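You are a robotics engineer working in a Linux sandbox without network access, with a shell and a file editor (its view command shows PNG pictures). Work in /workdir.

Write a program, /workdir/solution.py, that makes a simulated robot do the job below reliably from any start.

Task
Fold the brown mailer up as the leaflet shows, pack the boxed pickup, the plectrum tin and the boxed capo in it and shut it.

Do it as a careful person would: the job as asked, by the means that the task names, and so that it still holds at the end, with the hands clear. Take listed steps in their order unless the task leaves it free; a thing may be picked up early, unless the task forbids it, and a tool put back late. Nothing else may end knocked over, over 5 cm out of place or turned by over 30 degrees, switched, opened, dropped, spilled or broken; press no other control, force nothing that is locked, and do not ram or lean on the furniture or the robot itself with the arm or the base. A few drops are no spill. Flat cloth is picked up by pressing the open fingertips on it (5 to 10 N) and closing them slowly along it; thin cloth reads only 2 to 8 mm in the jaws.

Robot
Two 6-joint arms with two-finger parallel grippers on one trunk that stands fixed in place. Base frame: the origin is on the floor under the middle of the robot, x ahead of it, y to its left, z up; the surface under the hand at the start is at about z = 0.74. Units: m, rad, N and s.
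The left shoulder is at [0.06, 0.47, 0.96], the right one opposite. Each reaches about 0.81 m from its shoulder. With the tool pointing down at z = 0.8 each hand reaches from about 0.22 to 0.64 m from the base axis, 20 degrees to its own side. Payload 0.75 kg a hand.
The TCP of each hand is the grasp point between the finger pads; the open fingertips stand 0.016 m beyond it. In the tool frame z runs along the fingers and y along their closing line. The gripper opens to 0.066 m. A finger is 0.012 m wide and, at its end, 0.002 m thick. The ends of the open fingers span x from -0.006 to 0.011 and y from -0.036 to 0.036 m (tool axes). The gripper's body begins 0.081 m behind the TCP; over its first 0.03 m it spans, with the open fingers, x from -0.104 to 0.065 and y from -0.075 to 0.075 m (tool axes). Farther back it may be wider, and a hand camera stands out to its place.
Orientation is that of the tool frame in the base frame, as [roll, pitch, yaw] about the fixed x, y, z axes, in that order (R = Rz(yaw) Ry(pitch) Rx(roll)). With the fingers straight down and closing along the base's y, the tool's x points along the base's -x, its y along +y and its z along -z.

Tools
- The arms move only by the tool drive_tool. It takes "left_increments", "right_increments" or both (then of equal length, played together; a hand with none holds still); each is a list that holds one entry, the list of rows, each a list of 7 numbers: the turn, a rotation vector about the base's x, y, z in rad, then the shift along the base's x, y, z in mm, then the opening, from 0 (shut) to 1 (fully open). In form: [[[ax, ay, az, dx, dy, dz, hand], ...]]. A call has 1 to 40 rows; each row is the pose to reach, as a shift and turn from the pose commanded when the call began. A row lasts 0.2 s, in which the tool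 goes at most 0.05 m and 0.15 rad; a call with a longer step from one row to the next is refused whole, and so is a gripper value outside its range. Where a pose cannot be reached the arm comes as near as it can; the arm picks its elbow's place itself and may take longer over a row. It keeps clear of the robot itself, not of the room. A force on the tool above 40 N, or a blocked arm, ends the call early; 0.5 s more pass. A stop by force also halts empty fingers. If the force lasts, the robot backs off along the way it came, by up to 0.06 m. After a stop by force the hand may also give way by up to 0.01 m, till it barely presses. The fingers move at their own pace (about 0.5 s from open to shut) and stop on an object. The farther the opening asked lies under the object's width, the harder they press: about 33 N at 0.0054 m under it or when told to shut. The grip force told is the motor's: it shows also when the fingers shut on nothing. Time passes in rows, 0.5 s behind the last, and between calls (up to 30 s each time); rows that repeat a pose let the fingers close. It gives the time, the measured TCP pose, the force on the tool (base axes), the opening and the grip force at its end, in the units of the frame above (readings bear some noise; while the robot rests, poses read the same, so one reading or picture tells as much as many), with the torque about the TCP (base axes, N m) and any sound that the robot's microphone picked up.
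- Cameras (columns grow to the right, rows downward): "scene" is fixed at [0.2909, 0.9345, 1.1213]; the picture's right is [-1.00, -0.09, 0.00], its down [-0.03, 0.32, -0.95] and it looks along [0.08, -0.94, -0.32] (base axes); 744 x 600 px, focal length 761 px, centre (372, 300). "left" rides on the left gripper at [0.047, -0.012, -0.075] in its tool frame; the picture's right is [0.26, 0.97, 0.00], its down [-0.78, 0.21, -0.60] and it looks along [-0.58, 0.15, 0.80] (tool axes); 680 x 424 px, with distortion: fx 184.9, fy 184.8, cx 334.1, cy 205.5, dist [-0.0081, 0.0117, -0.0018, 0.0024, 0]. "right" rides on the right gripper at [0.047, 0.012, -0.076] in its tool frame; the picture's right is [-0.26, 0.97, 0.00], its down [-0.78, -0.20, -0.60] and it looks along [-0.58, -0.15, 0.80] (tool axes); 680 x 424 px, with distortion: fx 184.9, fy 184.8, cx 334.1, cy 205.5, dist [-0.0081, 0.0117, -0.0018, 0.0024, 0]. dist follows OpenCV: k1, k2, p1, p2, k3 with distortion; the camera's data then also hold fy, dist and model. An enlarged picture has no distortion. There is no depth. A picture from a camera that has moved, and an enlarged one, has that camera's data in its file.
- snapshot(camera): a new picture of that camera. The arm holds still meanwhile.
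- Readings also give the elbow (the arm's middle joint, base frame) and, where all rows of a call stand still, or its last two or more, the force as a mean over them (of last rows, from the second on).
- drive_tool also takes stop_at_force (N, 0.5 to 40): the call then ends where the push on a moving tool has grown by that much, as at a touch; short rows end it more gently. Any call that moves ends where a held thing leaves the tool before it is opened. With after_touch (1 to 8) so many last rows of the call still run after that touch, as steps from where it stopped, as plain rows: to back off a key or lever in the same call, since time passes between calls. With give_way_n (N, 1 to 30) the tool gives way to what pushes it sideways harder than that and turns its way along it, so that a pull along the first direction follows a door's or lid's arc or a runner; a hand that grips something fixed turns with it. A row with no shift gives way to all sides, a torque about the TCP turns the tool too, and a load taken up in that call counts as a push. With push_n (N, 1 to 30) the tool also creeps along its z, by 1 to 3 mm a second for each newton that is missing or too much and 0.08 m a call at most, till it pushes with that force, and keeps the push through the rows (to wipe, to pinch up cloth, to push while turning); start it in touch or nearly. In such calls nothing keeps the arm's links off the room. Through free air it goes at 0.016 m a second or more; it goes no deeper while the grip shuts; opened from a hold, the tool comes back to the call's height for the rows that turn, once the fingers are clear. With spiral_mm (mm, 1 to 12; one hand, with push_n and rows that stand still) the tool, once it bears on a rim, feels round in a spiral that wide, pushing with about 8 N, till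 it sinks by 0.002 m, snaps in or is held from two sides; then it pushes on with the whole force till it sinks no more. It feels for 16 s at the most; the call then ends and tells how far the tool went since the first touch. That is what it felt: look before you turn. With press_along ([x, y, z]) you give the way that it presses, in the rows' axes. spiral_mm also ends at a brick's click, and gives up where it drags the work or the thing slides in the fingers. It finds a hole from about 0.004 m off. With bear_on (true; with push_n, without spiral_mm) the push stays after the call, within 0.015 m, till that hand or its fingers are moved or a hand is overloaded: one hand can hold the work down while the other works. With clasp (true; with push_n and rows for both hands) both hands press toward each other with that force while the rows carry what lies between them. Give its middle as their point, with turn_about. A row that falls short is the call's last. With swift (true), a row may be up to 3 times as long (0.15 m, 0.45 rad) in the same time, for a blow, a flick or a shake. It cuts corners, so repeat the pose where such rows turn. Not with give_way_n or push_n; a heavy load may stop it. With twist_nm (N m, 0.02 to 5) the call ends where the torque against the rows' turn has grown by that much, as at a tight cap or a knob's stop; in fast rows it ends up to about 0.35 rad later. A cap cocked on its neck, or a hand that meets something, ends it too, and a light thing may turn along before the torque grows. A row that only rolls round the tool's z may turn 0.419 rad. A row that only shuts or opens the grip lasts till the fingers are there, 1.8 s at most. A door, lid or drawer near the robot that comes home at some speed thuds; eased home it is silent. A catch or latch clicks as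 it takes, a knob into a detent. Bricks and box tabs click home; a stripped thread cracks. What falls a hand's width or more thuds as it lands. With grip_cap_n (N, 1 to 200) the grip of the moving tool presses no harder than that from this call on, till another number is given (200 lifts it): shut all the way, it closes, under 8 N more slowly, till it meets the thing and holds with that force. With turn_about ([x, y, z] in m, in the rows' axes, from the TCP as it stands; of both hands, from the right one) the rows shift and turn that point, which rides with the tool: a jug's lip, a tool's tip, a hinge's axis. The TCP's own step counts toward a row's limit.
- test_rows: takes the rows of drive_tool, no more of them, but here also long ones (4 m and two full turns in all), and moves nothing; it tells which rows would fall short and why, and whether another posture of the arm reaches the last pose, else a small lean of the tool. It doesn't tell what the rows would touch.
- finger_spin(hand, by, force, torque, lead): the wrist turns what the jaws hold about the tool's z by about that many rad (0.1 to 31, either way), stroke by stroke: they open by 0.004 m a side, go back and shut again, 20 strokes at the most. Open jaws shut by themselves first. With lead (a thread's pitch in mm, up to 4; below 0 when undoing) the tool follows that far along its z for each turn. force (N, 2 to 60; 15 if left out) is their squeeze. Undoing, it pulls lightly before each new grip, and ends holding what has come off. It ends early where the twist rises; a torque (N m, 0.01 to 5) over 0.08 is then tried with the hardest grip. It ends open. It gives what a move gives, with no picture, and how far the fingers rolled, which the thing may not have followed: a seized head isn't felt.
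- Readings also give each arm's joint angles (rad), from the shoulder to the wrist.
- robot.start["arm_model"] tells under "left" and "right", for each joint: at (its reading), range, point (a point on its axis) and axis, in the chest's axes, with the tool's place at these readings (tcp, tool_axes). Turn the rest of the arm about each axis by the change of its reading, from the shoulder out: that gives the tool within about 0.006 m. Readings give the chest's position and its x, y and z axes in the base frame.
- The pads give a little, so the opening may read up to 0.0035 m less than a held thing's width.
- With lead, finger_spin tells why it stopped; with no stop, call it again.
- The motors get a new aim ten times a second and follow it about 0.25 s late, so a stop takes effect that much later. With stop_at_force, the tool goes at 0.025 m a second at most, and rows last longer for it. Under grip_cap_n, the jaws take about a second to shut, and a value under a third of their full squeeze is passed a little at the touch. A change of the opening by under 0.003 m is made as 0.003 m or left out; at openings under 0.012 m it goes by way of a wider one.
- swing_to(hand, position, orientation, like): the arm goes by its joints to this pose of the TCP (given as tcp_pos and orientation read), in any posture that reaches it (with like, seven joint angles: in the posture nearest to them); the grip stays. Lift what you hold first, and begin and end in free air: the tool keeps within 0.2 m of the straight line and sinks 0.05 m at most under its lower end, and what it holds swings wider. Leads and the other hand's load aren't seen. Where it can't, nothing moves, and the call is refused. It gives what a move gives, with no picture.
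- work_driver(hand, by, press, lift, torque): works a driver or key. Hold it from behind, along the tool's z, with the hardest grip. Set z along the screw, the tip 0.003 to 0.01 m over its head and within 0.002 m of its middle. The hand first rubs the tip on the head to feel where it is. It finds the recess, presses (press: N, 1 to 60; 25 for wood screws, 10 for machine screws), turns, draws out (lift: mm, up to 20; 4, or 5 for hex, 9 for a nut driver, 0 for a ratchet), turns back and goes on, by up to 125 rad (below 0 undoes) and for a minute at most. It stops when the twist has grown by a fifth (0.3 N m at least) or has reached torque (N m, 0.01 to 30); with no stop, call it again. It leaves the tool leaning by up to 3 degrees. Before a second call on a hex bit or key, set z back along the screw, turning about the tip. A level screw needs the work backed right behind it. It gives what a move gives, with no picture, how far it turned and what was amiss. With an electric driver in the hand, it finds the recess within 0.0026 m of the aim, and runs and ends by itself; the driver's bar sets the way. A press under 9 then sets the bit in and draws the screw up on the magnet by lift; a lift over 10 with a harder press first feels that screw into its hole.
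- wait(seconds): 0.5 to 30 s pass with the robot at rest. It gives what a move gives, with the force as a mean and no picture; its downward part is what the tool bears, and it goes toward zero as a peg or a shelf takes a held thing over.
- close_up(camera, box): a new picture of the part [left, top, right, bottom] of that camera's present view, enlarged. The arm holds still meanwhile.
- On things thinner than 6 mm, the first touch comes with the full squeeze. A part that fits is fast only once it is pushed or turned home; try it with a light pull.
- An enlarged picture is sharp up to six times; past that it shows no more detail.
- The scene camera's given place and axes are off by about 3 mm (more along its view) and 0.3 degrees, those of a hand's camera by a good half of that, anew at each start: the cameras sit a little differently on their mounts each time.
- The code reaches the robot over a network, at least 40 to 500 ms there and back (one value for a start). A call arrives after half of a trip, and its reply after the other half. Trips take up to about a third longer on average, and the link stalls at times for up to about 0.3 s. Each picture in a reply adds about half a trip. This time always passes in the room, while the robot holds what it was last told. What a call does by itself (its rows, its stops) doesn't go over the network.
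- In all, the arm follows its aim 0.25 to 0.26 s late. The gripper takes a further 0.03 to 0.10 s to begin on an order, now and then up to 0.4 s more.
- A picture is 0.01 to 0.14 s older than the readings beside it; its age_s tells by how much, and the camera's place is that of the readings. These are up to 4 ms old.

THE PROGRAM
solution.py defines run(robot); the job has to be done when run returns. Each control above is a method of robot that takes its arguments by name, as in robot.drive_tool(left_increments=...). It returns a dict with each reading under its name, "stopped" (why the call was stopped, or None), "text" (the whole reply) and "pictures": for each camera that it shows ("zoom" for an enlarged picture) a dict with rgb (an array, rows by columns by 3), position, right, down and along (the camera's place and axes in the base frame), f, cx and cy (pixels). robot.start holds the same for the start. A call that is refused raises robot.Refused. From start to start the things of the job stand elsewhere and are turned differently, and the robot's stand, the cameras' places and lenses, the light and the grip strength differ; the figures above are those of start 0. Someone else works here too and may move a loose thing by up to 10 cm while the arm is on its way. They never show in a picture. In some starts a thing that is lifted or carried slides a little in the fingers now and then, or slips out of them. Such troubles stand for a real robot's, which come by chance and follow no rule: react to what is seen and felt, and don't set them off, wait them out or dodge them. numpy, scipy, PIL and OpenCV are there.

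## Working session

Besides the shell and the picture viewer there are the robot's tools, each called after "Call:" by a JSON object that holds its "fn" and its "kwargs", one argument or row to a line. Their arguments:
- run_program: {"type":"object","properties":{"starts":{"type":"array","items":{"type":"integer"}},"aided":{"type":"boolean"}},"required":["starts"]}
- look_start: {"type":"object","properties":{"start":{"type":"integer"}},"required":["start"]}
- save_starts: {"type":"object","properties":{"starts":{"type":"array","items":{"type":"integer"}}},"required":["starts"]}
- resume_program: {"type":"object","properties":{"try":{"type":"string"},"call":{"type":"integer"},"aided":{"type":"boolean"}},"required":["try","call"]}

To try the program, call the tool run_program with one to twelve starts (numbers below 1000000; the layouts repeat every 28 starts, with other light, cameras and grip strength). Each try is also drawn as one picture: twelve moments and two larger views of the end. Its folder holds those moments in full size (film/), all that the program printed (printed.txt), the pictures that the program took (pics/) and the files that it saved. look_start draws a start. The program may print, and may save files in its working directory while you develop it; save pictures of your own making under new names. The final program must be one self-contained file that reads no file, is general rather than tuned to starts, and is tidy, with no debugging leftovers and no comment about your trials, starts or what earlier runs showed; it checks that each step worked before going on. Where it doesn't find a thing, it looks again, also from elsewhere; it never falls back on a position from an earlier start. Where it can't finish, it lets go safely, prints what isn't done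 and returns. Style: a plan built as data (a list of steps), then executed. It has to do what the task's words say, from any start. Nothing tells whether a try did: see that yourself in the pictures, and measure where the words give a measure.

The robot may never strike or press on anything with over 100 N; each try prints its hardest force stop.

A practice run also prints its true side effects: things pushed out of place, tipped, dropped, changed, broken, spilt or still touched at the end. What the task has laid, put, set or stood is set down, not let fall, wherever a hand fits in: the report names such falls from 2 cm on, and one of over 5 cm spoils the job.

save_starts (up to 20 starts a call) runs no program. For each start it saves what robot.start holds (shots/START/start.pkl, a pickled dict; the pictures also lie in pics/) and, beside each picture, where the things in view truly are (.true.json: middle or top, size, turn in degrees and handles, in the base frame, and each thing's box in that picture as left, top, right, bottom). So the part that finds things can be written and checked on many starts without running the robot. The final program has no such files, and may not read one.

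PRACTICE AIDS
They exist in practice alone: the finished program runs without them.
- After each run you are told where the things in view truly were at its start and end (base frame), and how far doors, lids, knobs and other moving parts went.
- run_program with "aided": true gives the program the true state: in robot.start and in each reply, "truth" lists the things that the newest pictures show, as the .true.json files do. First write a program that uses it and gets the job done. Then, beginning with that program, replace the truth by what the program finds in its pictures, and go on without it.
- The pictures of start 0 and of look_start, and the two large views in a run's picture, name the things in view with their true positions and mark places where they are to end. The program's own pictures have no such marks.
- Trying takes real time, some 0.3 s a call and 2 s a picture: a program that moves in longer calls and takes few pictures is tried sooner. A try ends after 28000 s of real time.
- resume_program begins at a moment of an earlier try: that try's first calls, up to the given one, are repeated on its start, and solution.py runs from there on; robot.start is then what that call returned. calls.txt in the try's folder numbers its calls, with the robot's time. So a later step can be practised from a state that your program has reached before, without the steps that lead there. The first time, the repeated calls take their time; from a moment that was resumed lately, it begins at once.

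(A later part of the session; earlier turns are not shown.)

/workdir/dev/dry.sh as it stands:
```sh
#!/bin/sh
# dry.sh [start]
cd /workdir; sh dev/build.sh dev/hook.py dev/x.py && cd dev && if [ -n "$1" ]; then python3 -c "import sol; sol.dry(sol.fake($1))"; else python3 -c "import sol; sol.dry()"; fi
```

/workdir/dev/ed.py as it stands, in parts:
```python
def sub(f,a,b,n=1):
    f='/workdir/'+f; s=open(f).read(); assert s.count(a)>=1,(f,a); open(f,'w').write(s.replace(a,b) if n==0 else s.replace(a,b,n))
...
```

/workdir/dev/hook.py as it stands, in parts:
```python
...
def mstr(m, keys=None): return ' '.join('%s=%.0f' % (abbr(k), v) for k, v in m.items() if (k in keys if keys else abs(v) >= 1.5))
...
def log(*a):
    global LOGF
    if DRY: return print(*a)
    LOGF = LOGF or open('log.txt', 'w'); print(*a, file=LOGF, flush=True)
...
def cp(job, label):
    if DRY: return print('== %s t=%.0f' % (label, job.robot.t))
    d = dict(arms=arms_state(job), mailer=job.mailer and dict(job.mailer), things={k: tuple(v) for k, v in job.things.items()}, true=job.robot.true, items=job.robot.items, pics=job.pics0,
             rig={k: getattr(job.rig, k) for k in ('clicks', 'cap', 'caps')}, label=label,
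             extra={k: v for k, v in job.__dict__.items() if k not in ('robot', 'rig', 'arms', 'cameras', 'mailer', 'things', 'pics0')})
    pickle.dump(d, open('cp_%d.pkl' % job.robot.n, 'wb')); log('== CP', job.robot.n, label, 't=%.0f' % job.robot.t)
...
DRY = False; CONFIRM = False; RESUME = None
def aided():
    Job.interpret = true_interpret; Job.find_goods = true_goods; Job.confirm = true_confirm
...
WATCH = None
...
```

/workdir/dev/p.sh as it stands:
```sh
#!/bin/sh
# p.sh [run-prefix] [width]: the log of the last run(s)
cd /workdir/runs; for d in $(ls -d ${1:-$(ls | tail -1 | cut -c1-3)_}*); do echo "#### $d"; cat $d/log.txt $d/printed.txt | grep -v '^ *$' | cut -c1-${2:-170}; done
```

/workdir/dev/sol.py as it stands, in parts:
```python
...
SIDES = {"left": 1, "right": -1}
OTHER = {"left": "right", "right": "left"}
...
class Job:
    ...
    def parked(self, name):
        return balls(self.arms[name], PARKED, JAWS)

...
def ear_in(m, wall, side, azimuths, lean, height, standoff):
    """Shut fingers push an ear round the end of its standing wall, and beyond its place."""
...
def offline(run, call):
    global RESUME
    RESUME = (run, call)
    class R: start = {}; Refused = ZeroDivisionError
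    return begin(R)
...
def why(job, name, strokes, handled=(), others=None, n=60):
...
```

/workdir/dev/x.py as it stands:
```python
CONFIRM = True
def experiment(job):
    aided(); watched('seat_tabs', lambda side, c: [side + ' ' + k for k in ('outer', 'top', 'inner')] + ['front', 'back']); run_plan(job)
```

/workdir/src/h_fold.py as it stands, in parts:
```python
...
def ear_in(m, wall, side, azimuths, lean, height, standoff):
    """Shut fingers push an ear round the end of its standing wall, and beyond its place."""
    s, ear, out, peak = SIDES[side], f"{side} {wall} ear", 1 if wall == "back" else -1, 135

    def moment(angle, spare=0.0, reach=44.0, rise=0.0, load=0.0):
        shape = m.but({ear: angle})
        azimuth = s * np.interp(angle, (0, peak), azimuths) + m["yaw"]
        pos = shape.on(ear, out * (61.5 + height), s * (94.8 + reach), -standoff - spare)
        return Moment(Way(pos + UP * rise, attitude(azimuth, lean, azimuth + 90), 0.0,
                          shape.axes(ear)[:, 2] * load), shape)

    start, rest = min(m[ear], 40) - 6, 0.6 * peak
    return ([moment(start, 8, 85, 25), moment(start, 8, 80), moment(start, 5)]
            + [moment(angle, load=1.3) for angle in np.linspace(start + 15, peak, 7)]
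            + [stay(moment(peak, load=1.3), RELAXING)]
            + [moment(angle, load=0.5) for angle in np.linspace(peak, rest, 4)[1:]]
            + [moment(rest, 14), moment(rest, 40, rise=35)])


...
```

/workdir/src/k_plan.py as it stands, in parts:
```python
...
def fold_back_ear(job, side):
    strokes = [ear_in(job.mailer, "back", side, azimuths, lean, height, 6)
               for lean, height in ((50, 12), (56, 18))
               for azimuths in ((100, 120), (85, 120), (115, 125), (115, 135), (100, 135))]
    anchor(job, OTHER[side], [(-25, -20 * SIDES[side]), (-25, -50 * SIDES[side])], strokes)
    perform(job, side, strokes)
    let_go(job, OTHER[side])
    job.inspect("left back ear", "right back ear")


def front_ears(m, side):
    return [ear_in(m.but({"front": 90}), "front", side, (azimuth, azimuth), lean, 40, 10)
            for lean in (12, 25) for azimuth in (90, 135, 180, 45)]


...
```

View /workdir/dev/m.png

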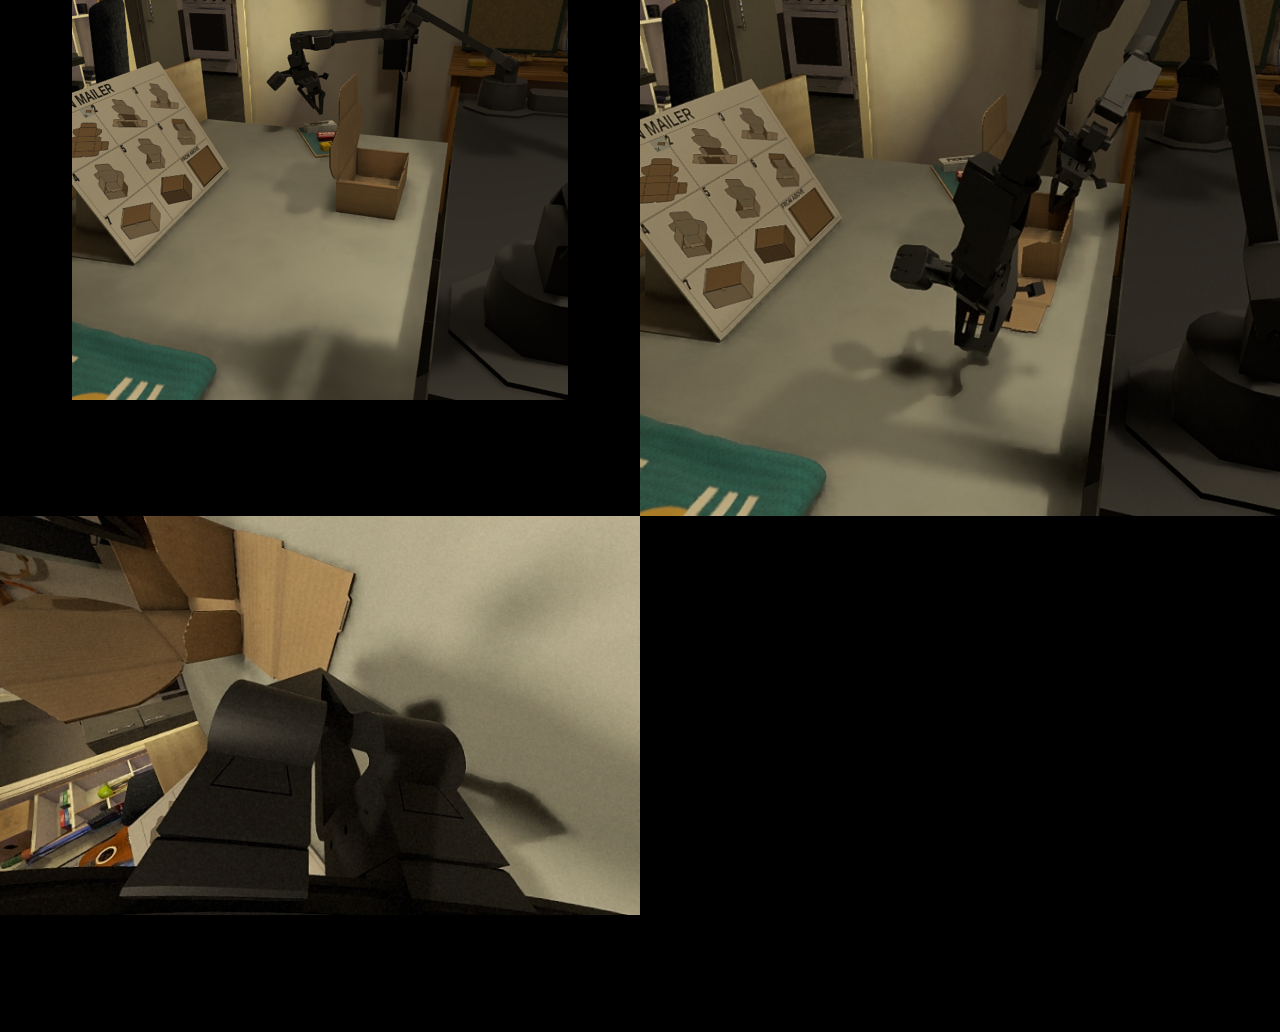

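```bash
cd /workdir; for s in 29 33 36 44 50 53; do echo "# $s"; awk '/before lay the blank/{p=1} /before fold the back wall/{p=0} p&&/look/{print}' runs/077_start$s/log.txt | cut -c1-90; awk '/before turn the left back ear in x1/{p=1; print prev} /before fold the front/{p=0} p{print} {prev=$0}' runs/077_start$s/log.txt | grep -v 'at \[ *-25' | cut -c1-100; done 2>/dev/null | head -120
```

```text
# 29
  look 74 x=312 y=94 yaw=9 unseen [] moved [-3.2 -5.8  9.1] fit [-0.2 -0.3 -0.2] z 1
  look 92 x=316 y=96 yaw=2 unseen [] moved [ 0.8 -3.8  2.1] fit [ 0.3  0.1 -0.1] z 1
  look 173 x=406 y=98 yaw=-1 unseen [] moved [ 0.8 -1.8 -0.9] fit [-1.5  0.8  0.4] z 0
  look 196 LBE=80 RBE=-40 x=405 y=97 yaw=-1 unseen [] moved [ 0.5 -1.8 -0.4] fit [-1.  -0.
  look 218 LBE=80 RBE=80 x=405 y=97 yaw=-1 unseen [] moved [ 1.   0.2 -0.5] fit [-0.1 -1.1
  look 235 LFE=33 x=405 y=96 yaw=-1 unseen [] moved [ 0.1  0.1 -0.4] fit [-0.6  0.3 -0.1] 
  look 247 front=62 LFE=33 x=410 y=96 yaw=-2 unseen [] moved [ 5.6 -0.3 -0.9] fit [-1.3  0
  look 261 front=88 LFE=33 RFE=1 x=411 y=97 yaw=0 unseen [] moved [ 5.8 -2.8  0.1] fit [ 0
  look 276 LFE=86 x=411 y=96 yaw=0 unseen [] moved [-0.7 -1.  -0.2] fit [ 0.3 -0.4 -0.3] z
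  look 289 front=87 LFE=86 RFE=1 x=404 y=102 yaw=-1 unseen [] moved [-1.2  2.2 -0.9] fit [
  look 304 RFE=88 x=405 y=106 yaw=1 unseen [] moved [1.6 4.  1.6] fit [-0.5  1.8  0.2] z 0
  look 341 RO=90 RT=82 RI=98 x=410 y=107 yaw=3 unseen [] moved [ 5.5 -0.8  1.8] fit [ 0.2 
  look 354 x=344 y=7 yaw=0 unseen [] moved [-1.2 -2.8  0.1] fit [-0.   1.1 -0.4] z 1
  look 381 LO=90 LT=80 LI=99 x=343 y=9 yaw=0 unseen [] moved [-1.   0.9  0.4] fit [-0.1 -0
  look 404 front=89 back=89 lid=2 tuck=0 LFE=90 LBE=90 LW=0 LO=90 LT=80 LI=99 RFE=90 RBE=9
  look 427 front=89 back=89 lid=2 tuck=0 LFE=90 LBE=90 LW=0 LO=90 LT=80 LI=99 RFE=90 RBE=9
  look 448 x=343 y=9 yaw=0 unseen [] moved [ 0.4 -0.6 -0.6] fit [-1.7  1.1  0.5] z 0
  look 470 x=343 y=9 yaw=0 unseen [] moved [ 1.7 -1.1 -0.5] fit [-0.8  1.3  0.3] z 0
  look 491 x=343 y=8 yaw=0 unseen [] moved [ 0.8 -2.3 -0.3] fit [-1.2  1.4  0.6] z 0
  look 503 x=368 y=99 yaw=-1 unseen [] moved [-2.2 -0.8 -0.9] fit [-1.5  0.4  0.1] z 0
  look 518 lid=-1 tuck=40 x=369 y=109 yaw=-1 unseen [] moved [ 2.5  9.6 -0.1] fit [-0.5  1
  look 530 x=372 y=100 yaw=0 unseen [] moved [1.8 0.2 0.1] fit [-1.3  0.7  0.4] z 0
  look 545 lid=-1 tuck=55 x=373 y=100 yaw=1 unseen [] moved [ 2.3 -0.7  0.6] fit [-0.6 -0.
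  look 562 lid=-0 LW=45 RW=46 x=375 y=96 yaw=3 unseen [] moved [ 2.6 -3.1  2.8] fit [-0.5 
  look 583 front=90 back=91 lid=8 tuck=54 LFE=90 LBE=90 LW=43 LO=90 LT=94 LI=86 RFE=90 RBE
  look 599 lid=30 tuck=54 LW=97 RW=97 x=304 y=86 yaw=5 unseen [] moved [ 1.9 -3.7  0.6] fi
  look 618 lid=91 tuck=88 x=301 y=87 yaw=2 unseen [] moved [-0.5 -0.2 -2.9] fit [-0.6 -1.6
  look 173 x=406 y=98 yaw=-1 unseen [] moved [ 0.8 -1.8 -0.9] fit [-1.5  0.8  0.4] z 0
== CP 173 before turn the left back ear in x1 t=529
    178 left 8 at [101. 118.  18.] lean 56 az 85 close -5 q345 [-1.1  1.2  2.2]
  look 196 LBE=80 RBE=-40 x=405 y=97 yaw=-1 unseen [] moved [ 0.5 -1.8 -0.4] fit [-1.  -0.2  0.5] z 
== CP 196 before turn the right back ear in x1 t=629
    200 right 4 at [ 102. -118.   17.] lean 56 az -85 close -175 q345 [ 1.2  1.  -1.8]
  look 218 LBE=80 RBE=80 x=405 y=97 yaw=-1 unseen [] moved [ 1.   0.2 -0.5] fit [-0.1 -1.1  0.4] z 0
# 33
  look 73 x=316 y=116 yaw=-5 unseen [] moved [ 1.4 16.2 -5.2] fit [ 1.   0.7 -0.2] z 1
  look 91 x=316 y=103 yaw=-3 unseen [] moved [ 1.4  3.2 -3.2] fit [ 0.9  0.3 -0.2] z 1
  look 199 x=406 y=96 yaw=-0 unseen [] moved [ 1.4 -3.8 -0.2] fit [ 0.7  0.6 -0.1] z 0
  look 222 LBE=79 RBE=-34 x=405 y=95 yaw=-0 unseen [] moved [-1.7 -1.6  0.1] fit [ 0.7  1.
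  look 244 LBE=79 RBE=80 x=405 y=96 yaw=-0 unseen [] moved [-0.7 -0.1  0.3] fit [ 1.6 -0.4
  look 261 LFE=32 x=405 y=91 yaw=-0 unseen [] moved [-1.6 -4.6  0.6] fit [ 0.3  3.8 -0.3] 
  look 274 front=61 LFE=33 x=409 y=92 yaw=-1 unseen [] moved [ 3.7 -2.8 -0.7] fit [ 2.4  0
  look 289 front=88 LFE=32 RFE=1 x=409 y=94 yaw=-0 unseen [] moved [ 4.4 -5.8 -0.2] fit [-
  look 304 LFE=82 x=408 y=94 yaw=-0 unseen [] moved [-0.6 -3.4  0.5] fit [1.1 2.9 0.1] z 0
  look 318 front=88 LFE=82 RFE=1 x=404 y=97 yaw=-0 unseen [] moved [-0.6 -2.8 -0.2] fit [ 
  look 333 RFE=89 x=404 y=101 yaw=2 unseen [] moved [-1.8  4.9  2.3] fit [ 1.6 -0.4 -0.4] 
  look 361 RO=90 RT=79 RI=100 x=409 y=100 yaw=2 unseen [] moved [ 3.4 -0.6  0.4] fit [ 1.2
  look 374 x=338 y=8 yaw=-0 unseen [] moved [-6.6 -1.8 -0.2] fit [ 2.4  1.9 -0.3] z 1
  look 413 LO=90 LT=69 LI=109 x=334 y=13 yaw=1 unseen [] moved [-6.4  3.1  1.3] fit [ 0.9 
  look 441 LO=90 LT=81 LI=99 x=332 y=14 yaw=2 unseen [] moved [-2.9  0.1  1.2] fit [ 2.9 -
  look 463 x=329 y=19 yaw=4 unseen [] moved [-5.9  5.2  2.7] fit [ 2.3 -0.4 -0.8] z 0
  look 485 x=329 y=19 yaw=4 unseen [] moved [-2.3  0.4  0.8] fit [ 2.1 -0.1 -1.1] z 0
  look 508 x=329 y=19 yaw=4 unseen [] moved [-2.1  0.1  1.1] fit [ 2.1  1.  -0.7] z 0
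  look 521 x=364 y=103 yaw=1 unseen [] moved [-5.6  3.2  0.8] fit [ 1.3 -1.2 -0.2] z 0
  look 536 lid=-1 tuck=40 x=365 y=106 yaw=1 unseen [] moved [-0.3  4.2  0.2] fit [ 1.8 -0.
  look 549 x=368 y=99 yaw=1 unseen [] moved [-1.6 -0.8  0.8] fit [ 2.6  0.2 -0.3] z 0
  look 564 lid=0 tuck=55 x=370 y=99 yaw=1 unseen [] moved [-0.6 -0.2  0.3] fit [1.5 0.  0.
  look 581 lid=1 LW=47 RW=46 x=370 y=99 yaw=1 unseen [] moved [-1.5 -0.  -0.3] fit [ 2.3  
  look 603 front=90 back=91 lid=8 tuck=54 LFE=90 LBE=90 LW=47 LO=90 LT=94 LI=86 RFE=90 RBE
  look 622 lid=30 tuck=54 LW=97 RW=96 x=306 y=105 yaw=10 unseen [] moved [-0.3 -3.4  0.8] 
  look 642 lid=91 tuck=88 x=302 y=105 yaw=5 unseen [] moved [-5.6 -0.  -4.7] fit [0.2 0.1 
  look 154 back=93 LBE=-34 RBE=-34 x=397 y=99 yaw=3 unseen [] moved [-16.6   4.2   2.8] fit [-0.4  0
== CP 154 before turn the left back ear in x1 t=395
    159 left 4 at [ 97. 122.  21.] lean 56 az 100 close 10 q345 [ 1.7 -0.9 -0.8]
  STOP 166 stopped in row 26 (left hand): the arm was blocked (hand on something outside); the comma
  look 177 front=1 back=86 lid=0 tuck=-0 LFE=1 LBE=4 LW=0 LO=-0 LT=1 LI=1 RFE=1 RBE=-34 RW=0 RO=-0 R
== CP 177 before lay the blank square x3 t=474
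    177 left 8 at [ -0. 135.   5.] lean 45 az 138 close 48 q345 [-0.2 -0.5  0.1]
    183 right 6 at [   0. -205.    3.] lean 20 az -139 close 131 q345 [0.  0.5 0. ]
  look 199 x=406 y=96 yaw=-0 unseen [] moved [ 1.4 -3.8 -0.2] fit [ 0.7  0.6 -0.1] z 0
== CP 199 before turn the left back ear in x2 t=522
    204 left 10 at [ 76. 138.  18.] lean 56 az 85 close -5 q345 [-1.2  1.1  2.4]
  look 222 LBE=79 RBE=-34 x=405 y=95 yaw=-0 unseen [] moved [-1.7 -1.6  0.1] fit [ 0.7  1.1 -0.3] z 
== CP 222 before turn the right back ear in x1 t=616
    227 right 2 at [ 100. -122.   13.] lean 56 az -85 close -175 q345 [ 1.2  1.  -1.8]
  look 244 LBE=79 RBE=80 x=405 y=96 yaw=-0 unseen [] moved [-0.7 -0.1  0.3] fit [ 1.6 -0.4 -0.6] z 0
# 36
  look 75 x=327 y=140 yaw=-2 unseen [] moved [11.6 39.6 -1.5] fit [ 2.1 -0.8 -0.2] z 1
  look 93 x=316 y=107 yaw=-1 unseen [] moved [ 0.6  6.6 -0.5] fit [ 2.2  0.8 -0.2] z 1
  look 202 x=403 y=96 yaw=0 unseen [] moved [-2.4 -4.4  0.5] fit [ 2.9  1.8 -0.3] z 0
  look 225 LBE=80 RBE=-34 x=402 y=95 yaw=0 unseen [] moved [-3.9 -2.8  0.3] fit [ 0.4  0.8
  look 248 LBE=80 RBE=80 x=402 y=95 yaw=0 unseen [] moved [-0.4 -0.8  0.7] fit [ 1.   0.8 
  look 265 LFE=34 x=401 y=92 yaw=0 unseen [] moved [-2.  -3.8  0.5] fit [ 2.   1.5 -0.9] z
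  look 278 front=62 LFE=33 x=407 y=93 yaw=-2 unseen [] moved [ 4.  -0.5 -1.1] fit [ 2.8  1
  look 292 front=88 LFE=33 RFE=1 x=411 y=94 yaw=-1 unseen [] moved [ 5.6 -6.4 -0.5] fit [-
  look 307 LFE=79 x=410 y=94 yaw=-1 unseen [] moved [-0.5 -1.   0.6] fit [ 1.4  0.9 -0.3] 
  look 321 front=88 LFE=79 RFE=1 x=405 y=99 yaw=-1 unseen [] moved [-0.4 -1.4 -0.5] fit [1
  look 336 RFE=83 x=405 y=102 yaw=1 unseen [] moved [-1.6  2.8  1.9] fit [ 1.   1.6 -0.7] 
  look 373 RO=48 RT=39 RI=70 x=412 y=104 yaw=2 unseen [] moved [6.  0.4 1.7] fit [ 2.3  1.
  look 408 RO=48 RT=39 RI=71 x=412 y=104 yaw=2 unseen [] moved [-2.3 -1.9  0.2] fit [ 2.2 
  look 443 RO=47 RT=39 RI=72 x=412 y=104 yaw=1 unseen [] moved [-2.2 -1.5 -0.4] fit [ 2.9 
  look 157 back=94 LBE=-34 RBE=-34 x=400 y=97 yaw=2 unseen [] moved [-14.4   1.6   2.5] fit [ 0.2  0
== CP 157 before turn the left back ear in x1 t=460
    162 left 2 at [ 97. 122.  22.] lean 56 az 100 close 10 q345 [ 1.7 -0.9 -0.8]
  STOP 169 stopped in row 27 (left hand): the arm was blocked (hand on something outside); the comma
  look 180 front=1 back=85 lid=1 tuck=-0 LFE=0 LBE=4 LW=0 LO=-0 LT=1 LI=1 RFE=1 RBE=-34 RW=-0 RO=0 R
== CP 180 before lay the blank square x3 t=539
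    180 left 8 at [  0. 135.   5.] lean 45 az 142 close 52 q345 [-0.1 -0.4  0.1]
    186 right 8 at [   0. -205.    3.] lean 20 az -136 close 134 q345 [-0.   0.5 -0.1]
  look 202 x=403 y=96 yaw=0 unseen [] moved [-2.4 -4.4  0.5] fit [ 2.9  1.8 -0.3] z 0
== CP 202 before turn the left back ear in x2 t=594
    207 left 7 at [ 76. 138.  18.] lean 56 az 100 close 10 q345 [-1.4  1.   2.5]
  look 225 LBE=80 RBE=-34 x=402 y=95 yaw=0 unseen [] moved [-3.9 -2.8  0.3] fit [ 0.4  0.8 -0.7] z 0
== CP 225 before turn the right back ear in x1 t=694
    230 right 3 at [ 100. -122.   14.] lean 56 az -85 close -175 q345 [ 1.1  1.  -2. ]
  look 248 LBE=80 RBE=80 x=402 y=95 yaw=0 unseen [] moved [-0.4 -0.8  0.7] fit [ 1.   0.8 -0.5] z 0
# 44
  look 62 x=330 y=100 yaw=20 unseen [] moved [15.4  0.1 20.3] fit [-1.8  0.1 -0.1] z 1
  look 79 x=327 y=99 yaw=14 unseen [] moved [12.4 -0.9 14.3] fit [-1.1  0.4  0.9] z 1
  look 97 x=324 y=92 yaw=3 unseen [] moved [ 9.4 -7.9  3.3] fit [-1.1  0.7  0.2] z 1
  look 157 back=96 LBE=-40 RBE=-40 x=403 y=97 yaw=2 unseen [] moved [-10.6   2.1   2.3] fit [-0.3 -1
== CP 157 before turn the left back ear in x1 t=401
    162 left 6 at [ 99. 118.  23.] lean 56 az 100 close 10 q345 [-1.4  0.9  2.2]
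  STOP 167 stopped in row 27 (left hand): the arm was blocked (hand on something outside); the comma
  look 179 front=1 back=88 lid=-0 tuck=-0 LFE=0 LBE=4 LW=0 LO=-0 LT=1 LI=1 RFE=1 RBE=-40 RW=0 RO=0 R
== CP 179 end t=477
# 50
  look 73 x=334 y=121 yaw=4 unseen [] moved [18.7 20.6  3.9] fit [-0.7  0.8 -0.5] z 1
  look 91 x=323 y=105 yaw=2 unseen [] moved [7.7 4.6 1.9] fit [-0.1  0.  -0.3] z 1
```

```bash
cd /workdir; cat dev/ed.py; python3 - <<'P'
import sys; sys.path.insert(0,'dev')
from ed import *
sub('src/h_fold.py','azimuth = s * np.interp(angle, (0, peak), azimuths) + m["yaw"]','azimuth = s * np.interp(angle, (-40, 10, peak), azimuths) + m["yaw"]')
sub('src/k_plan.py','for azimuths in ((100, 120), (85, 120), (115, 125), (115, 135), (100, 135))]','for azimuths in ((72, 100, 120), (82, 100, 120), (72, 85, 120), (82, 115, 130))]')
sub('src/k_plan.py','side, (azimuth, azimuth), lean, 40, 10)','side, [azimuth] * 3, lean, 40, 10)')
open('dev/hook.py','a').write('''_co = carry_on
def stepwise(keys, test):
    "play strokes moment by moment, with the truth after each"
    global carry_on
    def carry_on(job, name, moments):
        global WATCH
        if DRY or not test(job, name, moments): return _co(job, name, moments)
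        old = WATCH; WATCH = keys
        try:
            for moment in moments: _co(job, name, [moment])
        finally: WATCH = old
''')
open('dev/x.py','w').write('''RESUME = ('077_start36', 157)
def experiment(job):
    aided(); stepwise(['back', 'lid', 'left back ear'], lambda job, name, ms: len(ms) > 8)
    fold_back_ear(job, 'left'); log(mstr(job.robot.true)); cp(job, 'left ear')
''')
P
sh dev/dry.sh
```

```text
def sub(f,a,b,n=1):
    f='/workdir/'+f; s=open(f).read(); assert s.count(a)>=1,(f,a); open(f,'w').write(s.replace(a,b) if n==0 else s.replace(a,b,n))
def between(f,a,b,new):
    f='/workdir/'+f; s=open(f).read(); i=s.index(a); j=s.index(b,i) if b else len(s); open(f,'w').write(s[:i]+new+s[j:])
    157 right 9 at [-25. -20.   5.] lean 30 az -122 close 148 q345 [-0.   0.6 -0. ]
    157 left 3 at [ 97. 122.  22.] lean 56 az 82 close -8 q345 [ 2.  -1.2 -0.9]
x=392 y=94 yaw=2 back=94 LBE=-34 lid=2 RBE=-34
== left ear t=107
cpu 2 s, robot 107 s
```

```bash
cd /workdir/dev; python3 - <<'P'
from sol import *
import sol
sol.DRY=True
for run,c in (('077_start36',157),('077_start29',173)):
  job=offline(run,c)
  for side in SIDES:
    S=[ear_in(job.mailer, "back", side, az, lean, h, 6) for lean,h in ((50,12),(56,18),(44,12)) for az in ((60,100,120),(72, 100, 120), (72, 85, 120), (82, 115, 130))]
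    print(side); why(job,side,S,others=job.parked(OTHER[side]))
P
```

```text
left
     opt 0 -9 LI#24@12 | -0 LW#24@5
     opt 1 -9 LI#24@12 | -0 LW#24@5
     opt 2 -9 LI#24@8 | -3 LW#24@6
     opt 3 -7 table#24@12 | -999 unreach@8
     opt 4 -20 LI#24@12 | 1 limit@10
     opt 5 -20 LI#24@12 | 1 limit@10
     opt 6 -20 LI#24@8 | 1 limit@10
     opt 7 -17 table#24@12 | -999 unreach@6
     opt 8 1 LW#18@10 | -17 LW#24@5
     opt 9 1 LW#18@10 | -17 LW#24@5
     opt 10 1 LW#18@10 | -17 LW#24@5
     opt 11 8 LW#22@4 | -16 LW#24@5
right
     opt 0 -999 unreach@0 | -999 unreach@0
     opt 1 -999 unreach@0 | -999 unreach@0
     opt 2 -999 unreach@0 | -999 unreach@0
     opt 3 -999 jump@9 j3 | -999 unreach@8
     opt 4 -999 unreach@0 | -999 unreach@0
     opt 5 -999 unreach@0 | -999 unreach@0
     opt 6 -999 unreach@0 | -999 unreach@0
     opt 7 -999 unreach@8 | -999 unreach@7
     opt 8 -999 unreach@0 | -999 unreach@0
     opt 9 -999 unreach@0 | -999 unreach@0
     opt 10 -999 unreach@0 | -999 unreach@0
     opt 11 -999 unreach@7 | -999 unreach@7
left
     opt 0 -6 LI#24@12 | 3 limit@1
     opt 1 -6 LI#24@12 | 2 LW#24@4
     opt 2 -6 LI#24@12 | 3 LW#24@5
     opt 3 -5 table#24@1 | 1 LW#24@4
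     opt 4 -999 unreach@0 | -999 unreach@1
     opt 5 -17 LI#24@12 | 10 limit@10
     opt 6 -17 LI#24@8 | 10 limit@10
     opt 7 -16 table#24@1 | -999 unreach@8
     opt 8 7 LW#18@10 | -13 LW#24@4
     opt 9 7 LW#18@10 | -14 LW#24@4
     opt 10 7 LW#18@10 | -12 LW#24@4
     opt 11 8 LW#22@4 | -15 LW#24@4
right
     opt 0 -999 unreach@0 | -999 unreach@0
     opt 1 -999 unreach@0 | -999 unreach@0
     opt 2 -999 unreach@0 | -999 unreach@0
     opt 3 -999 unreach@8 | -999 unreach@8
     opt 4 -999 unreach@0 | -999 unreach@0
     opt 5 -999 unreach@0 | -999 unreach@0
     opt 6 -999 unreach@0 | -999 unreach@0
     opt 7 -999 unreach@8 | -999 unreach@8
     opt 8 -999 unreach@0 | -999 unreach@0
     opt 9 -999 unreach@0 | -999 unreach@0
     opt 10 -999 unreach@0 | -999 unreach@0
     opt 11 -999 unreach@7 | -999 unreach@7
```

```bash
cd /workdir; python3 - <<'P'
import sys; sys.path.insert(0,'dev')
from ed import *
sub('src/k_plan.py','((72, 100, 120), (82, 100, 120), (72, 85, 120), (82, 115, 130))','((75, 90, 120), (85, 85, 120), (85, 100, 120), (85, 85, 110))')
sub('src/h_fold.py','''    def moment(angle, spare=0.0, reach=44.0, rise=0.0, load=0.0):
        shape = m.but({ear: angle})''','''    def moment(angle, spare=0.0, away=0.0, rise=0.0, load=0.0):
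        shape, reach = m.but({ear: angle}), np.interp(angle, (-40, 10), (47, 44)) + away''')
sub('src/h_fold.py','moment(start, 8, 85, 25), moment(start, 8, 80)','moment(start, 8, 38, 25), moment(start, 8, 33)')
P
sh dev/dry.sh
```

```text
    157 right 8 at [-25. -20.   5.] lean 30 az -122 close 148 q345 [-0.   0.6 -0. ]
    157 left 2 at [ 99. 124.  22.] lean 56 az 75 close -15 q345 [ 2.1 -1.3 -0.9]
x=392 y=94 yaw=2 back=94 LBE=-34 lid=2 RBE=-34
== left ear t=108
cpu 2 s, robot 108 s
```

Call:
{"fn": "resume_program", "kwargs": {
  "try": "077_start36",
  "call": 157,
  "aided": true
}}

```text
start 36: the program ran to its end; ended at 593 s after 51 calls; force stops 0; side effects: wj order board was pushed out of place; picture: runs/078_start36/film.png
truly, at the start (base frame, m): brown mailer middle [0.341, 0.294, 0.741], turned -80.0 degrees; boxed pickup middle [0.458, -0.06, 0.758], turned -18.0 degrees; brown mailer inside top [0.345, 0.295, 0.743], turned -80.0 degrees; plectrum tin middle [0.429, -0.137, 0.756], turned -27.0 degrees; boxed capo middle [0.402, -0.21, 0.756], turned -16.0 degrees; order board middle [0.43, -0.133, 0.744], turned -21.0 degrees; brown mailer back wall middle [0.436, 0.312, 0.741], turned to -0.0 degrees (shut 90.0, open 0.0); brown mailer left back ear middle [0.413, 0.432, 0.741], turned to 0.0 degrees (shut 90.0, open 0.0); brown mailer left outer wall middle [0.316, 0.426, 0.741], turned to 0.0 degrees (shut 90.0, open 0.0); brown mailer lid middle [0.53, 0.329, 0.741], turned to -0.0 degrees (shut 90.0, open 0.0); brown mailer right inner wall middle [0.379, 0.086, 0.741], turned to 0.0 degrees (shut 90.0, open 0.0); brown mailer left lid wing middle [0.51, 0.441, 0.741], turned to 0.0 degrees (shut 90.0,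 open 0.0); brown mailer left wall top middle [0.309, 0.464, 0.741], turned to 0.0 degrees (shut 90.0, open 0.0); brown mailer right back ear middle [0.457, 0.191, 0.741], turned to 0.0 degrees (shut 90.0, open 0.0); brown mailer front wall middle [0.245, 0.277, 0.741], turned to 0.0 degrees (shut 90.0, open 0.0); brown mailer right wall top middle [0.372, 0.124, 0.741], turned to 0.0 degrees (shut 90.0, open 0.0)
truly, at the end (base frame, m): brown mailer middle [0.39, 0.092, 0.741], turned -87.0 degrees; boxed pickup middle [0.392, -0.232, 0.758], turned -18.0 degrees; brown mailer inside top [0.394, 0.093, 0.743], turned -87.0 degrees; plectrum tin middle [0.363, -0.308, 0.756], turned -27.0 degrees; boxed capo middle [0.336, -0.381, 0.756], turned -16.0 degrees
truly, parts that move: brown mailer back wall turns from 90 (shut) to 0 (open) degrees: -0 at the start, -0 to 156.2 on the way, 84.5 at the end; brown mailer left back ear turns from 90 (shut) to 0 (open) degrees: 0 at the start, -59 to 135.4 on the way, 80.6 at the end; brown mailer left outer wall turns from 90 (shut) to 0 (open) degrees: 0 at the start, 0 to 0.2 on the way, 0 at the end; brown mailer lid turns from 90 (shut) to 0 (open) degrees: -0 at the start, -0.1 to 16 on the way, 2.6 at the end; brown mailer right inner wall turns from 90 (shut) to 0 (open) degrees: 0 at the start, 0 to 0 on the way, 0 at the end; brown mailer left lid wing turns from 90 (shut) to 0 (open) degrees: 0 at the start, 0 to 0.1 on the way, 0.1 at the end; brown mailer left wall top turns from 90 (shut) to 0 (open) degrees: 0 at the start, 0 to 0.9 on the way, 0.9 at the end; brown mailer right back ear turns from 90 (shut) to 0 (open) degrees: 0 at the start, -59 to 0 on the way, -33.8 at the end
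```

```bash
cd /workdir; sh dev/p.sh 078 140 | sed 's/gap 0.0.0//' | paste - - | cut -c1-190 | tr -s ' '
```

```text
#### 078_start36	 157 right 8 at [-25. -20. 5.] lean 30 az -122 close 148 q345 [-0. 0.6 -0. ]
 160 left 2 at [ 99. 124. 22.] lean 56 az 75 close -15 q345 [ 2.1 -1.3 -0.9]	 . 165 l tip [121 149 23] want [122 147 24] F [-9 1 5] r tip [-27 -22 4] want [-25 -20 5] gap 24
 T x=391 y=92 yaw=2 back=94 LBE=-34 lid=2	 . 167 l tip [ 96 123 20] want [ 99 124 22] F [11 -1 -6] r tip [-27 -22 5] want [-25 -20 5] gap 24.2/24 F [ 5 9 11]
 T x=391 y=92 yaw=2 back=94 LBE=-32 lid=2	 . 169 l tip [ 80 135 18] want [ 85 134 21] F [ 9 -1 -7] r tip [-28 -21 5] want [-25 -20 5] gap 24.2/24 F [ 6 11 12]
 T x=391 y=92 yaw=2 back=94 LBE=-15 lid=2	 . 171 l tip [ 60 138 17] want [ 65 139 20] F [ 8 -1 -8] r tip [-28 -22 4] want [-25 -20 5] gap 24.2/24 F [ 3 6 12]
 T x=391 y=92 yaw=2 back=95 LBE=6 lid=2	 . 173 l tip [ 42 134 17] want [ 44 136 18] F [ 8 0 -8] r tip [-27 -22 4] want [-25 -20 5] gap 24.2/24 F [ 4 7 14]
 T x=391 y=92 yaw=2 back=95 LBE=27 lid=2	 . 175 l tip [ 27 125 17] want [ 28 125 17] F [ 6 1 -1] r tip [-27 -23 5] want [-25 -20 5] gap 24.2/24 F [ 0 0 15]
 T x=390 y=92 yaw=3 back=93 LBE=48 lid=2	 . 177 l tip [ 16 105 14] want [ 18 107 16] F [ 5 0 -9] r tip [-29 -22 4] want [-25 -20 5] gap 24.2/24 F [-1 -3 15]
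 T x=390 y=92 yaw=3 back=92 LBE=79 lid=3	 . 179 l tip [16 86 14] want [17 87 16] F [ 4 0 -9] r tip [-28 -23 4] want [-25 -20 5] gap 24.2/24 F [ 1 1 14]
 T x=390 y=92 yaw=3 back=92 LBE=106 lid=3	 . 181 l tip [25 67 17] want [25 68 17] F [-5 3 2] r tip [-27 -23 5] want [-25 -20 5] gap 24.2/24 F [ 3 2 15]
 T x=390 y=92 yaw=3 back=84 LBE=133 lid=3	 . 186 l tip [27 65 18] want [25 68 17] F [0 1 0] r tip [-29 -23 5] want [-25 -20 5] gap 24.2/24 F [ 4 1 16]
 T x=390 y=91 yaw=3 back=84 LBE=135 lid=3	 . 188 l tip [18 80 15] want [18 80 16] F [ 4 -2 -7] r tip [-29 -23 5] want [-25 -20 5] gap 24.2/24 F [ 0 -2 15]
 T x=390 y=91 yaw=3 back=84 LBE=113	 . 190 l tip [15 94 14] want [16 94 16] F [ 1 -1 -5] r tip [-28 -22 5] want [-25 -20 5] gap 24.2/24 F [ 1 -2 16]
 T x=390 y=91 yaw=3 back=84 LBE=94	 . 192 l tip [ 15 106 14] want [ 18 108 16] F [-5 0 6] r tip [-29 -23 4] want [-25 -20 5] gap 24.2/24 F [ 0 -1 16]
 T x=390 y=91 yaw=3 back=84 LBE=81	 . 194 l tip [ 18 121 13] want [ 20 121 16] F [ 3 -1 -3] r tip [-29 -23 4] want [-25 -20 5] gap 24.2/24 F [-1 -2 16]
 T x=390 y=91 yaw=3 back=84 LBE=81	 . 196 l tip [ 22 147 50] want [ 24 147 51] F [ 6 -1 -8] r tip [-29 -23 4] want [-25 -20 5] gap 24.2/24 F [-1 -3 17]
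 T x=390 y=91 yaw=3 back=84 LBE=81	 look 208 LBE=81 RBE=-34 x=398 y=95 yaw=3 unseen [] moved [-2.2 -2.6 1.7] fit [ 2. 1.8 -0.8] z 0
x=390 y=92 yaw=3 back=84 LBE=81 lid=3 RBE=-34	== CP 208 left ear t=593
```

```bash
cd /workdir; for s in 29 33 36 50 53; do echo "# $s"; awk '/before roll the/{p=1} /before pack/{p=0} p&&/^ *(\.|T|HEARD|==)/{print}' runs/077_start$s/log.txt | sed -E 's/x=[-0-9]+ y=[-0-9]+ yaw=[-0-9]+//; s/front=[0-9]+//; s/[LR]O=9[01]//' | python3 -c "
import sys,re
side='r'
out=[]
for l in sys.stdin:
    l=l.strip()
    if l.startswith('=='): side=l.split('roll the ')[-1][0]; out.append('\n'+l[-34:-8]+':')
    elif l.startswith('.'):
        m=re.search(side+r' tip \[(.*?)\] want \[(.*?)\] gap (\S+) F \[(.*?)\]',l)
        if m: out.append('| w%s/%s g%s Fz%s'%(m[1].split()[2],m[2].split()[2],m[3],m[4].split()[2]))
    elif l.startswith('T'): out.append(re.sub(r'[LR]','',l[2:]).replace('back=','b').replace('=','').replace('  ',' '))
    else: out.append('CLICK')
print(re.sub(' +',' ',' '.join(out)))"; done | cut -c1-520
```

```text
# 29

the right side wall over x: | w27/16 g11.2/0 Fz4 T69 b86 I109 | w46/46 g14.0/15 Fz-6 T69 b86 I109 | w17/34 g10.4/0 Fz10 T69 b86 I110 | w14/17 g9.2/0 Fz3 T71 b86 I110 | w42/46 g14.8/15 Fz-7 O89 T70 b86 I100 | w12/34 g8.8/0 Fz10 T76 b85 I104 | w9/12 g8.8/0 Fz5 T78 b85 I102 | w94/88 g0.0/0 Fz-4 T78 b85 I102 | w87/88 g0.0/0 Fz4 T78 b85 I102 CLICK | w82/88 g0.0/0 Fz-6 T82 b88 I98 
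 the left side wall over x: | w24/16 g9.6/0 Fz2 T69 I110 | w46/46 g14.0/15 Fz-6 T69 I109 CLICK | w26/34 g9.6/0 Fz12 T80 I100 | w25/26 g9.2/0 Fz4 T80 I100 | w88/88 g0.0/0 Fz-6 T80 I99
# 33

 the right side wall over : | w28/16 g8.5/0 Fz1 T61 b84 I118 | w48/46 g14.0/15 Fz-8 O89 T61 b84 I108 CLICK | w45/34 g9.1/0 Fz30 T80 b87 I100 | w45/45 g9.0/0 Fz-5 T80 b88 I100 | w93/88 g0.0/0 Fz-4 T79 b88 I100 
 the left side wall over x: | w23/16 g8.5/0 Fz3 T69 I111 | w42/46 g14.6/15 Fz-11 T71 I103 | w23/34 g13.7/0 Fz12 b87 T71 I104 | w22/23 g13.4/0 Fz7 b88 T71 I104 | w44/46 g16.2/15 Fz-7 T70 I106 | w27/34 g11.3/0 Fz17 T70 I107 | w26/27 g10.8/0 Fz8 T69 I108 | w89/88 g0.0/0 Fz-3 T69 I110 | w89/88 g0.0/0 Fz-2 T69 I110 | w88/88 g0.0/0 Fz-7 T69 I110 | w89/88 g0.0/0 Fz0 T69 I110 | w87/88 g0.0/0 Fz-6 T69 I109 
 the left side wall over x: | w19/16 g8.5/0 Fz-5 T67 I113 | w46/46 g13.9/15 Fz-8 T70 I106 | w29/34 g10.4/0 Fz15 T70 I108 | w29/29 g10.2/0 Fz8 T69 I109 | w45/46 g14.1/15 Fz-7 T69 I109 CLICK | w35/34 g9.0/0 Fz25 T81 I99 | w35/35 g9.0/0 Fz0 T81 I99 | w90/88 g0.0/0 Fz-4 T81 I99
# 36

the right side wall over x: | w25/16 g8.6/0 Fz-3 b84 I115 T65 | w46/46 g14.0/15 Fz-7 b84 I108 T61 | w16/34 g9.5/0 Fz8 b84 I111 T70 | w14/16 g9.3/0 Fz3 b84 I110 T70 | w46/46 g14.9/15 Fz-8 b84 I108 T60 O89 | w17/34 g9.1/0 Fz11 b84 I113 T67 | w15/17 g9.1/0 Fz2 b84 I112 T68 | w91/88 g0.0/0 Fz-4 b84 I70 T39 O51 | w90/88 g0.0/0 Fz0 b84 I70 T39 O51 | w87/88 g0.0/0 Fz-5 b84 I70 T39 O49 | w86/88 g0.0/0 Fz-5 b86 I70 T39 O48 
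the right side wall over x: | w22/16 g8.5/0 Fz0 b85 I118 T62 | w44/46 g13.8/15 Fz-7 b85 I112 T58 | w14/34 g9.5/0 Fz8 b85 I112 T68 | w11/14 g9.3/0 Fz4 b85 I112 T68 | w43/46 g14.6/15 Fz-6 b85 I110 T60 | w12/34 g9.1/0 Fz11 b85 I114 T66 | w10/12 g9.0/0 Fz7 b85 I112 T68 | w89/88 g0.0/0 Fz-4 b85 I71 T39 O51 | w91/88 g0.0/0 Fz1 I71 T39 O51 | w85/88 g0.0/0 Fz-6 b86 I71 T39 O50 | w87/88 g0.0/0 Fz-5 b86 I71 T39 O50 | w88/88 g0.0/0 Fz-6 b87 I71 T39 O48 
the right side wall over x: | w22/16 g8.6/0 Fz-3 b86 I118 T61 | w44/46 g13.9/15 Fz-6 b86 I112 T58 | w36/34 g8.8/0 Fz23 b86 I117 T63 | w35/36 g8.8/0 Fz1 b86 I115 T64 | w43/46 g14.1/15 Fz-6 b86 I110 T61 | w32/34 g8.8/0 Fz23 b86 I115 T64 | w31/32 g8.8/0 Fz6 b86 I114 T66 | w90/88 g0.0/0 Fz-4 b86 I72 T39 O51 | w91/88 g0.0/0 Fz2 b86 I72 T39 O51 | w86/88 g0.0/0 Fz-6 b87 I72 T39 O50 | w88/88 g0.0/0 Fz-3 b87 I72 T39 O50 | w88/88 g0.0/0 Fz-6 b87 I72 T39 O47 
== CP 443 en:
# 50

the right side wall over x: | w24/16 g8.7/0 Fz1 I111 b86 T69 | w38/46 g14.3/15 Fz-10 I99 b86 T73 O89 | w21/34 g14.6/0 Fz14 I101 b86 T72 | w19/21 g14.3/0 Fz7 I103 b86 T72 | w41/46 g15.2/15 Fz-7 I103 b86 T76 CLICK | w23/34 g9.3/0 Fz19 I99 b86 T81 | w20/23 g9.0/0 Fz6 I99 b88 T81 | w88/88 g0.0/0 Fz-5 I98 b88 T81 
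 the left side wall over x: | w23/16 g8.7/0 Fz2 T70 I110 | w46/46 g13.6/15 Fz-6 T69 I109 CLICK | w29/34 g9.3/0 Fz13 T80 I100 | w28/29 g9.3/0 Fz7 T80 I100 | w89/88 g0.0/0 Fz-5 T80 I99
# 53

 the right side wall over : | w26/16 g9.0/0 Fz1 b85 T68 I112 | w43/46 g14.4/15 Fz-9 b85 O89 T69 I102 | w31/34 g11.9/0 Fz18 b85 T70 I106 | w29/31 g11.5/0 Fz3 b85 T70 I106 | w44/46 g15.1/15 Fz-8 b85 O89 T68 I101 CLICK | w39/34 g9.4/0 Fz29 b87 T81 I99 | w38/39 g9.0/0 Fz-3 b87 T81 I99 | w90/88 g0.0/0 Fz-4 b88 T80 I99 
 the left side wall over x: | w16/16 g8.6/0 Fz3 T69 I111 | w37/46 g13.7/15 Fz-8 T70 I105 | w20/34 g12.6/0 Fz12 T70 I106 | w16/20 g12.2/0 Fz12 T70 I107 | w36/46 g14.8/15 Fz-8 T70 I107 CLICK | w23/34 g9.4/0 Fz20 T80 I100 | w21/23 g9.4/0 Fz18 T80 I100 | w82/88 g0.0/0 Fz-5 T80 I99
```

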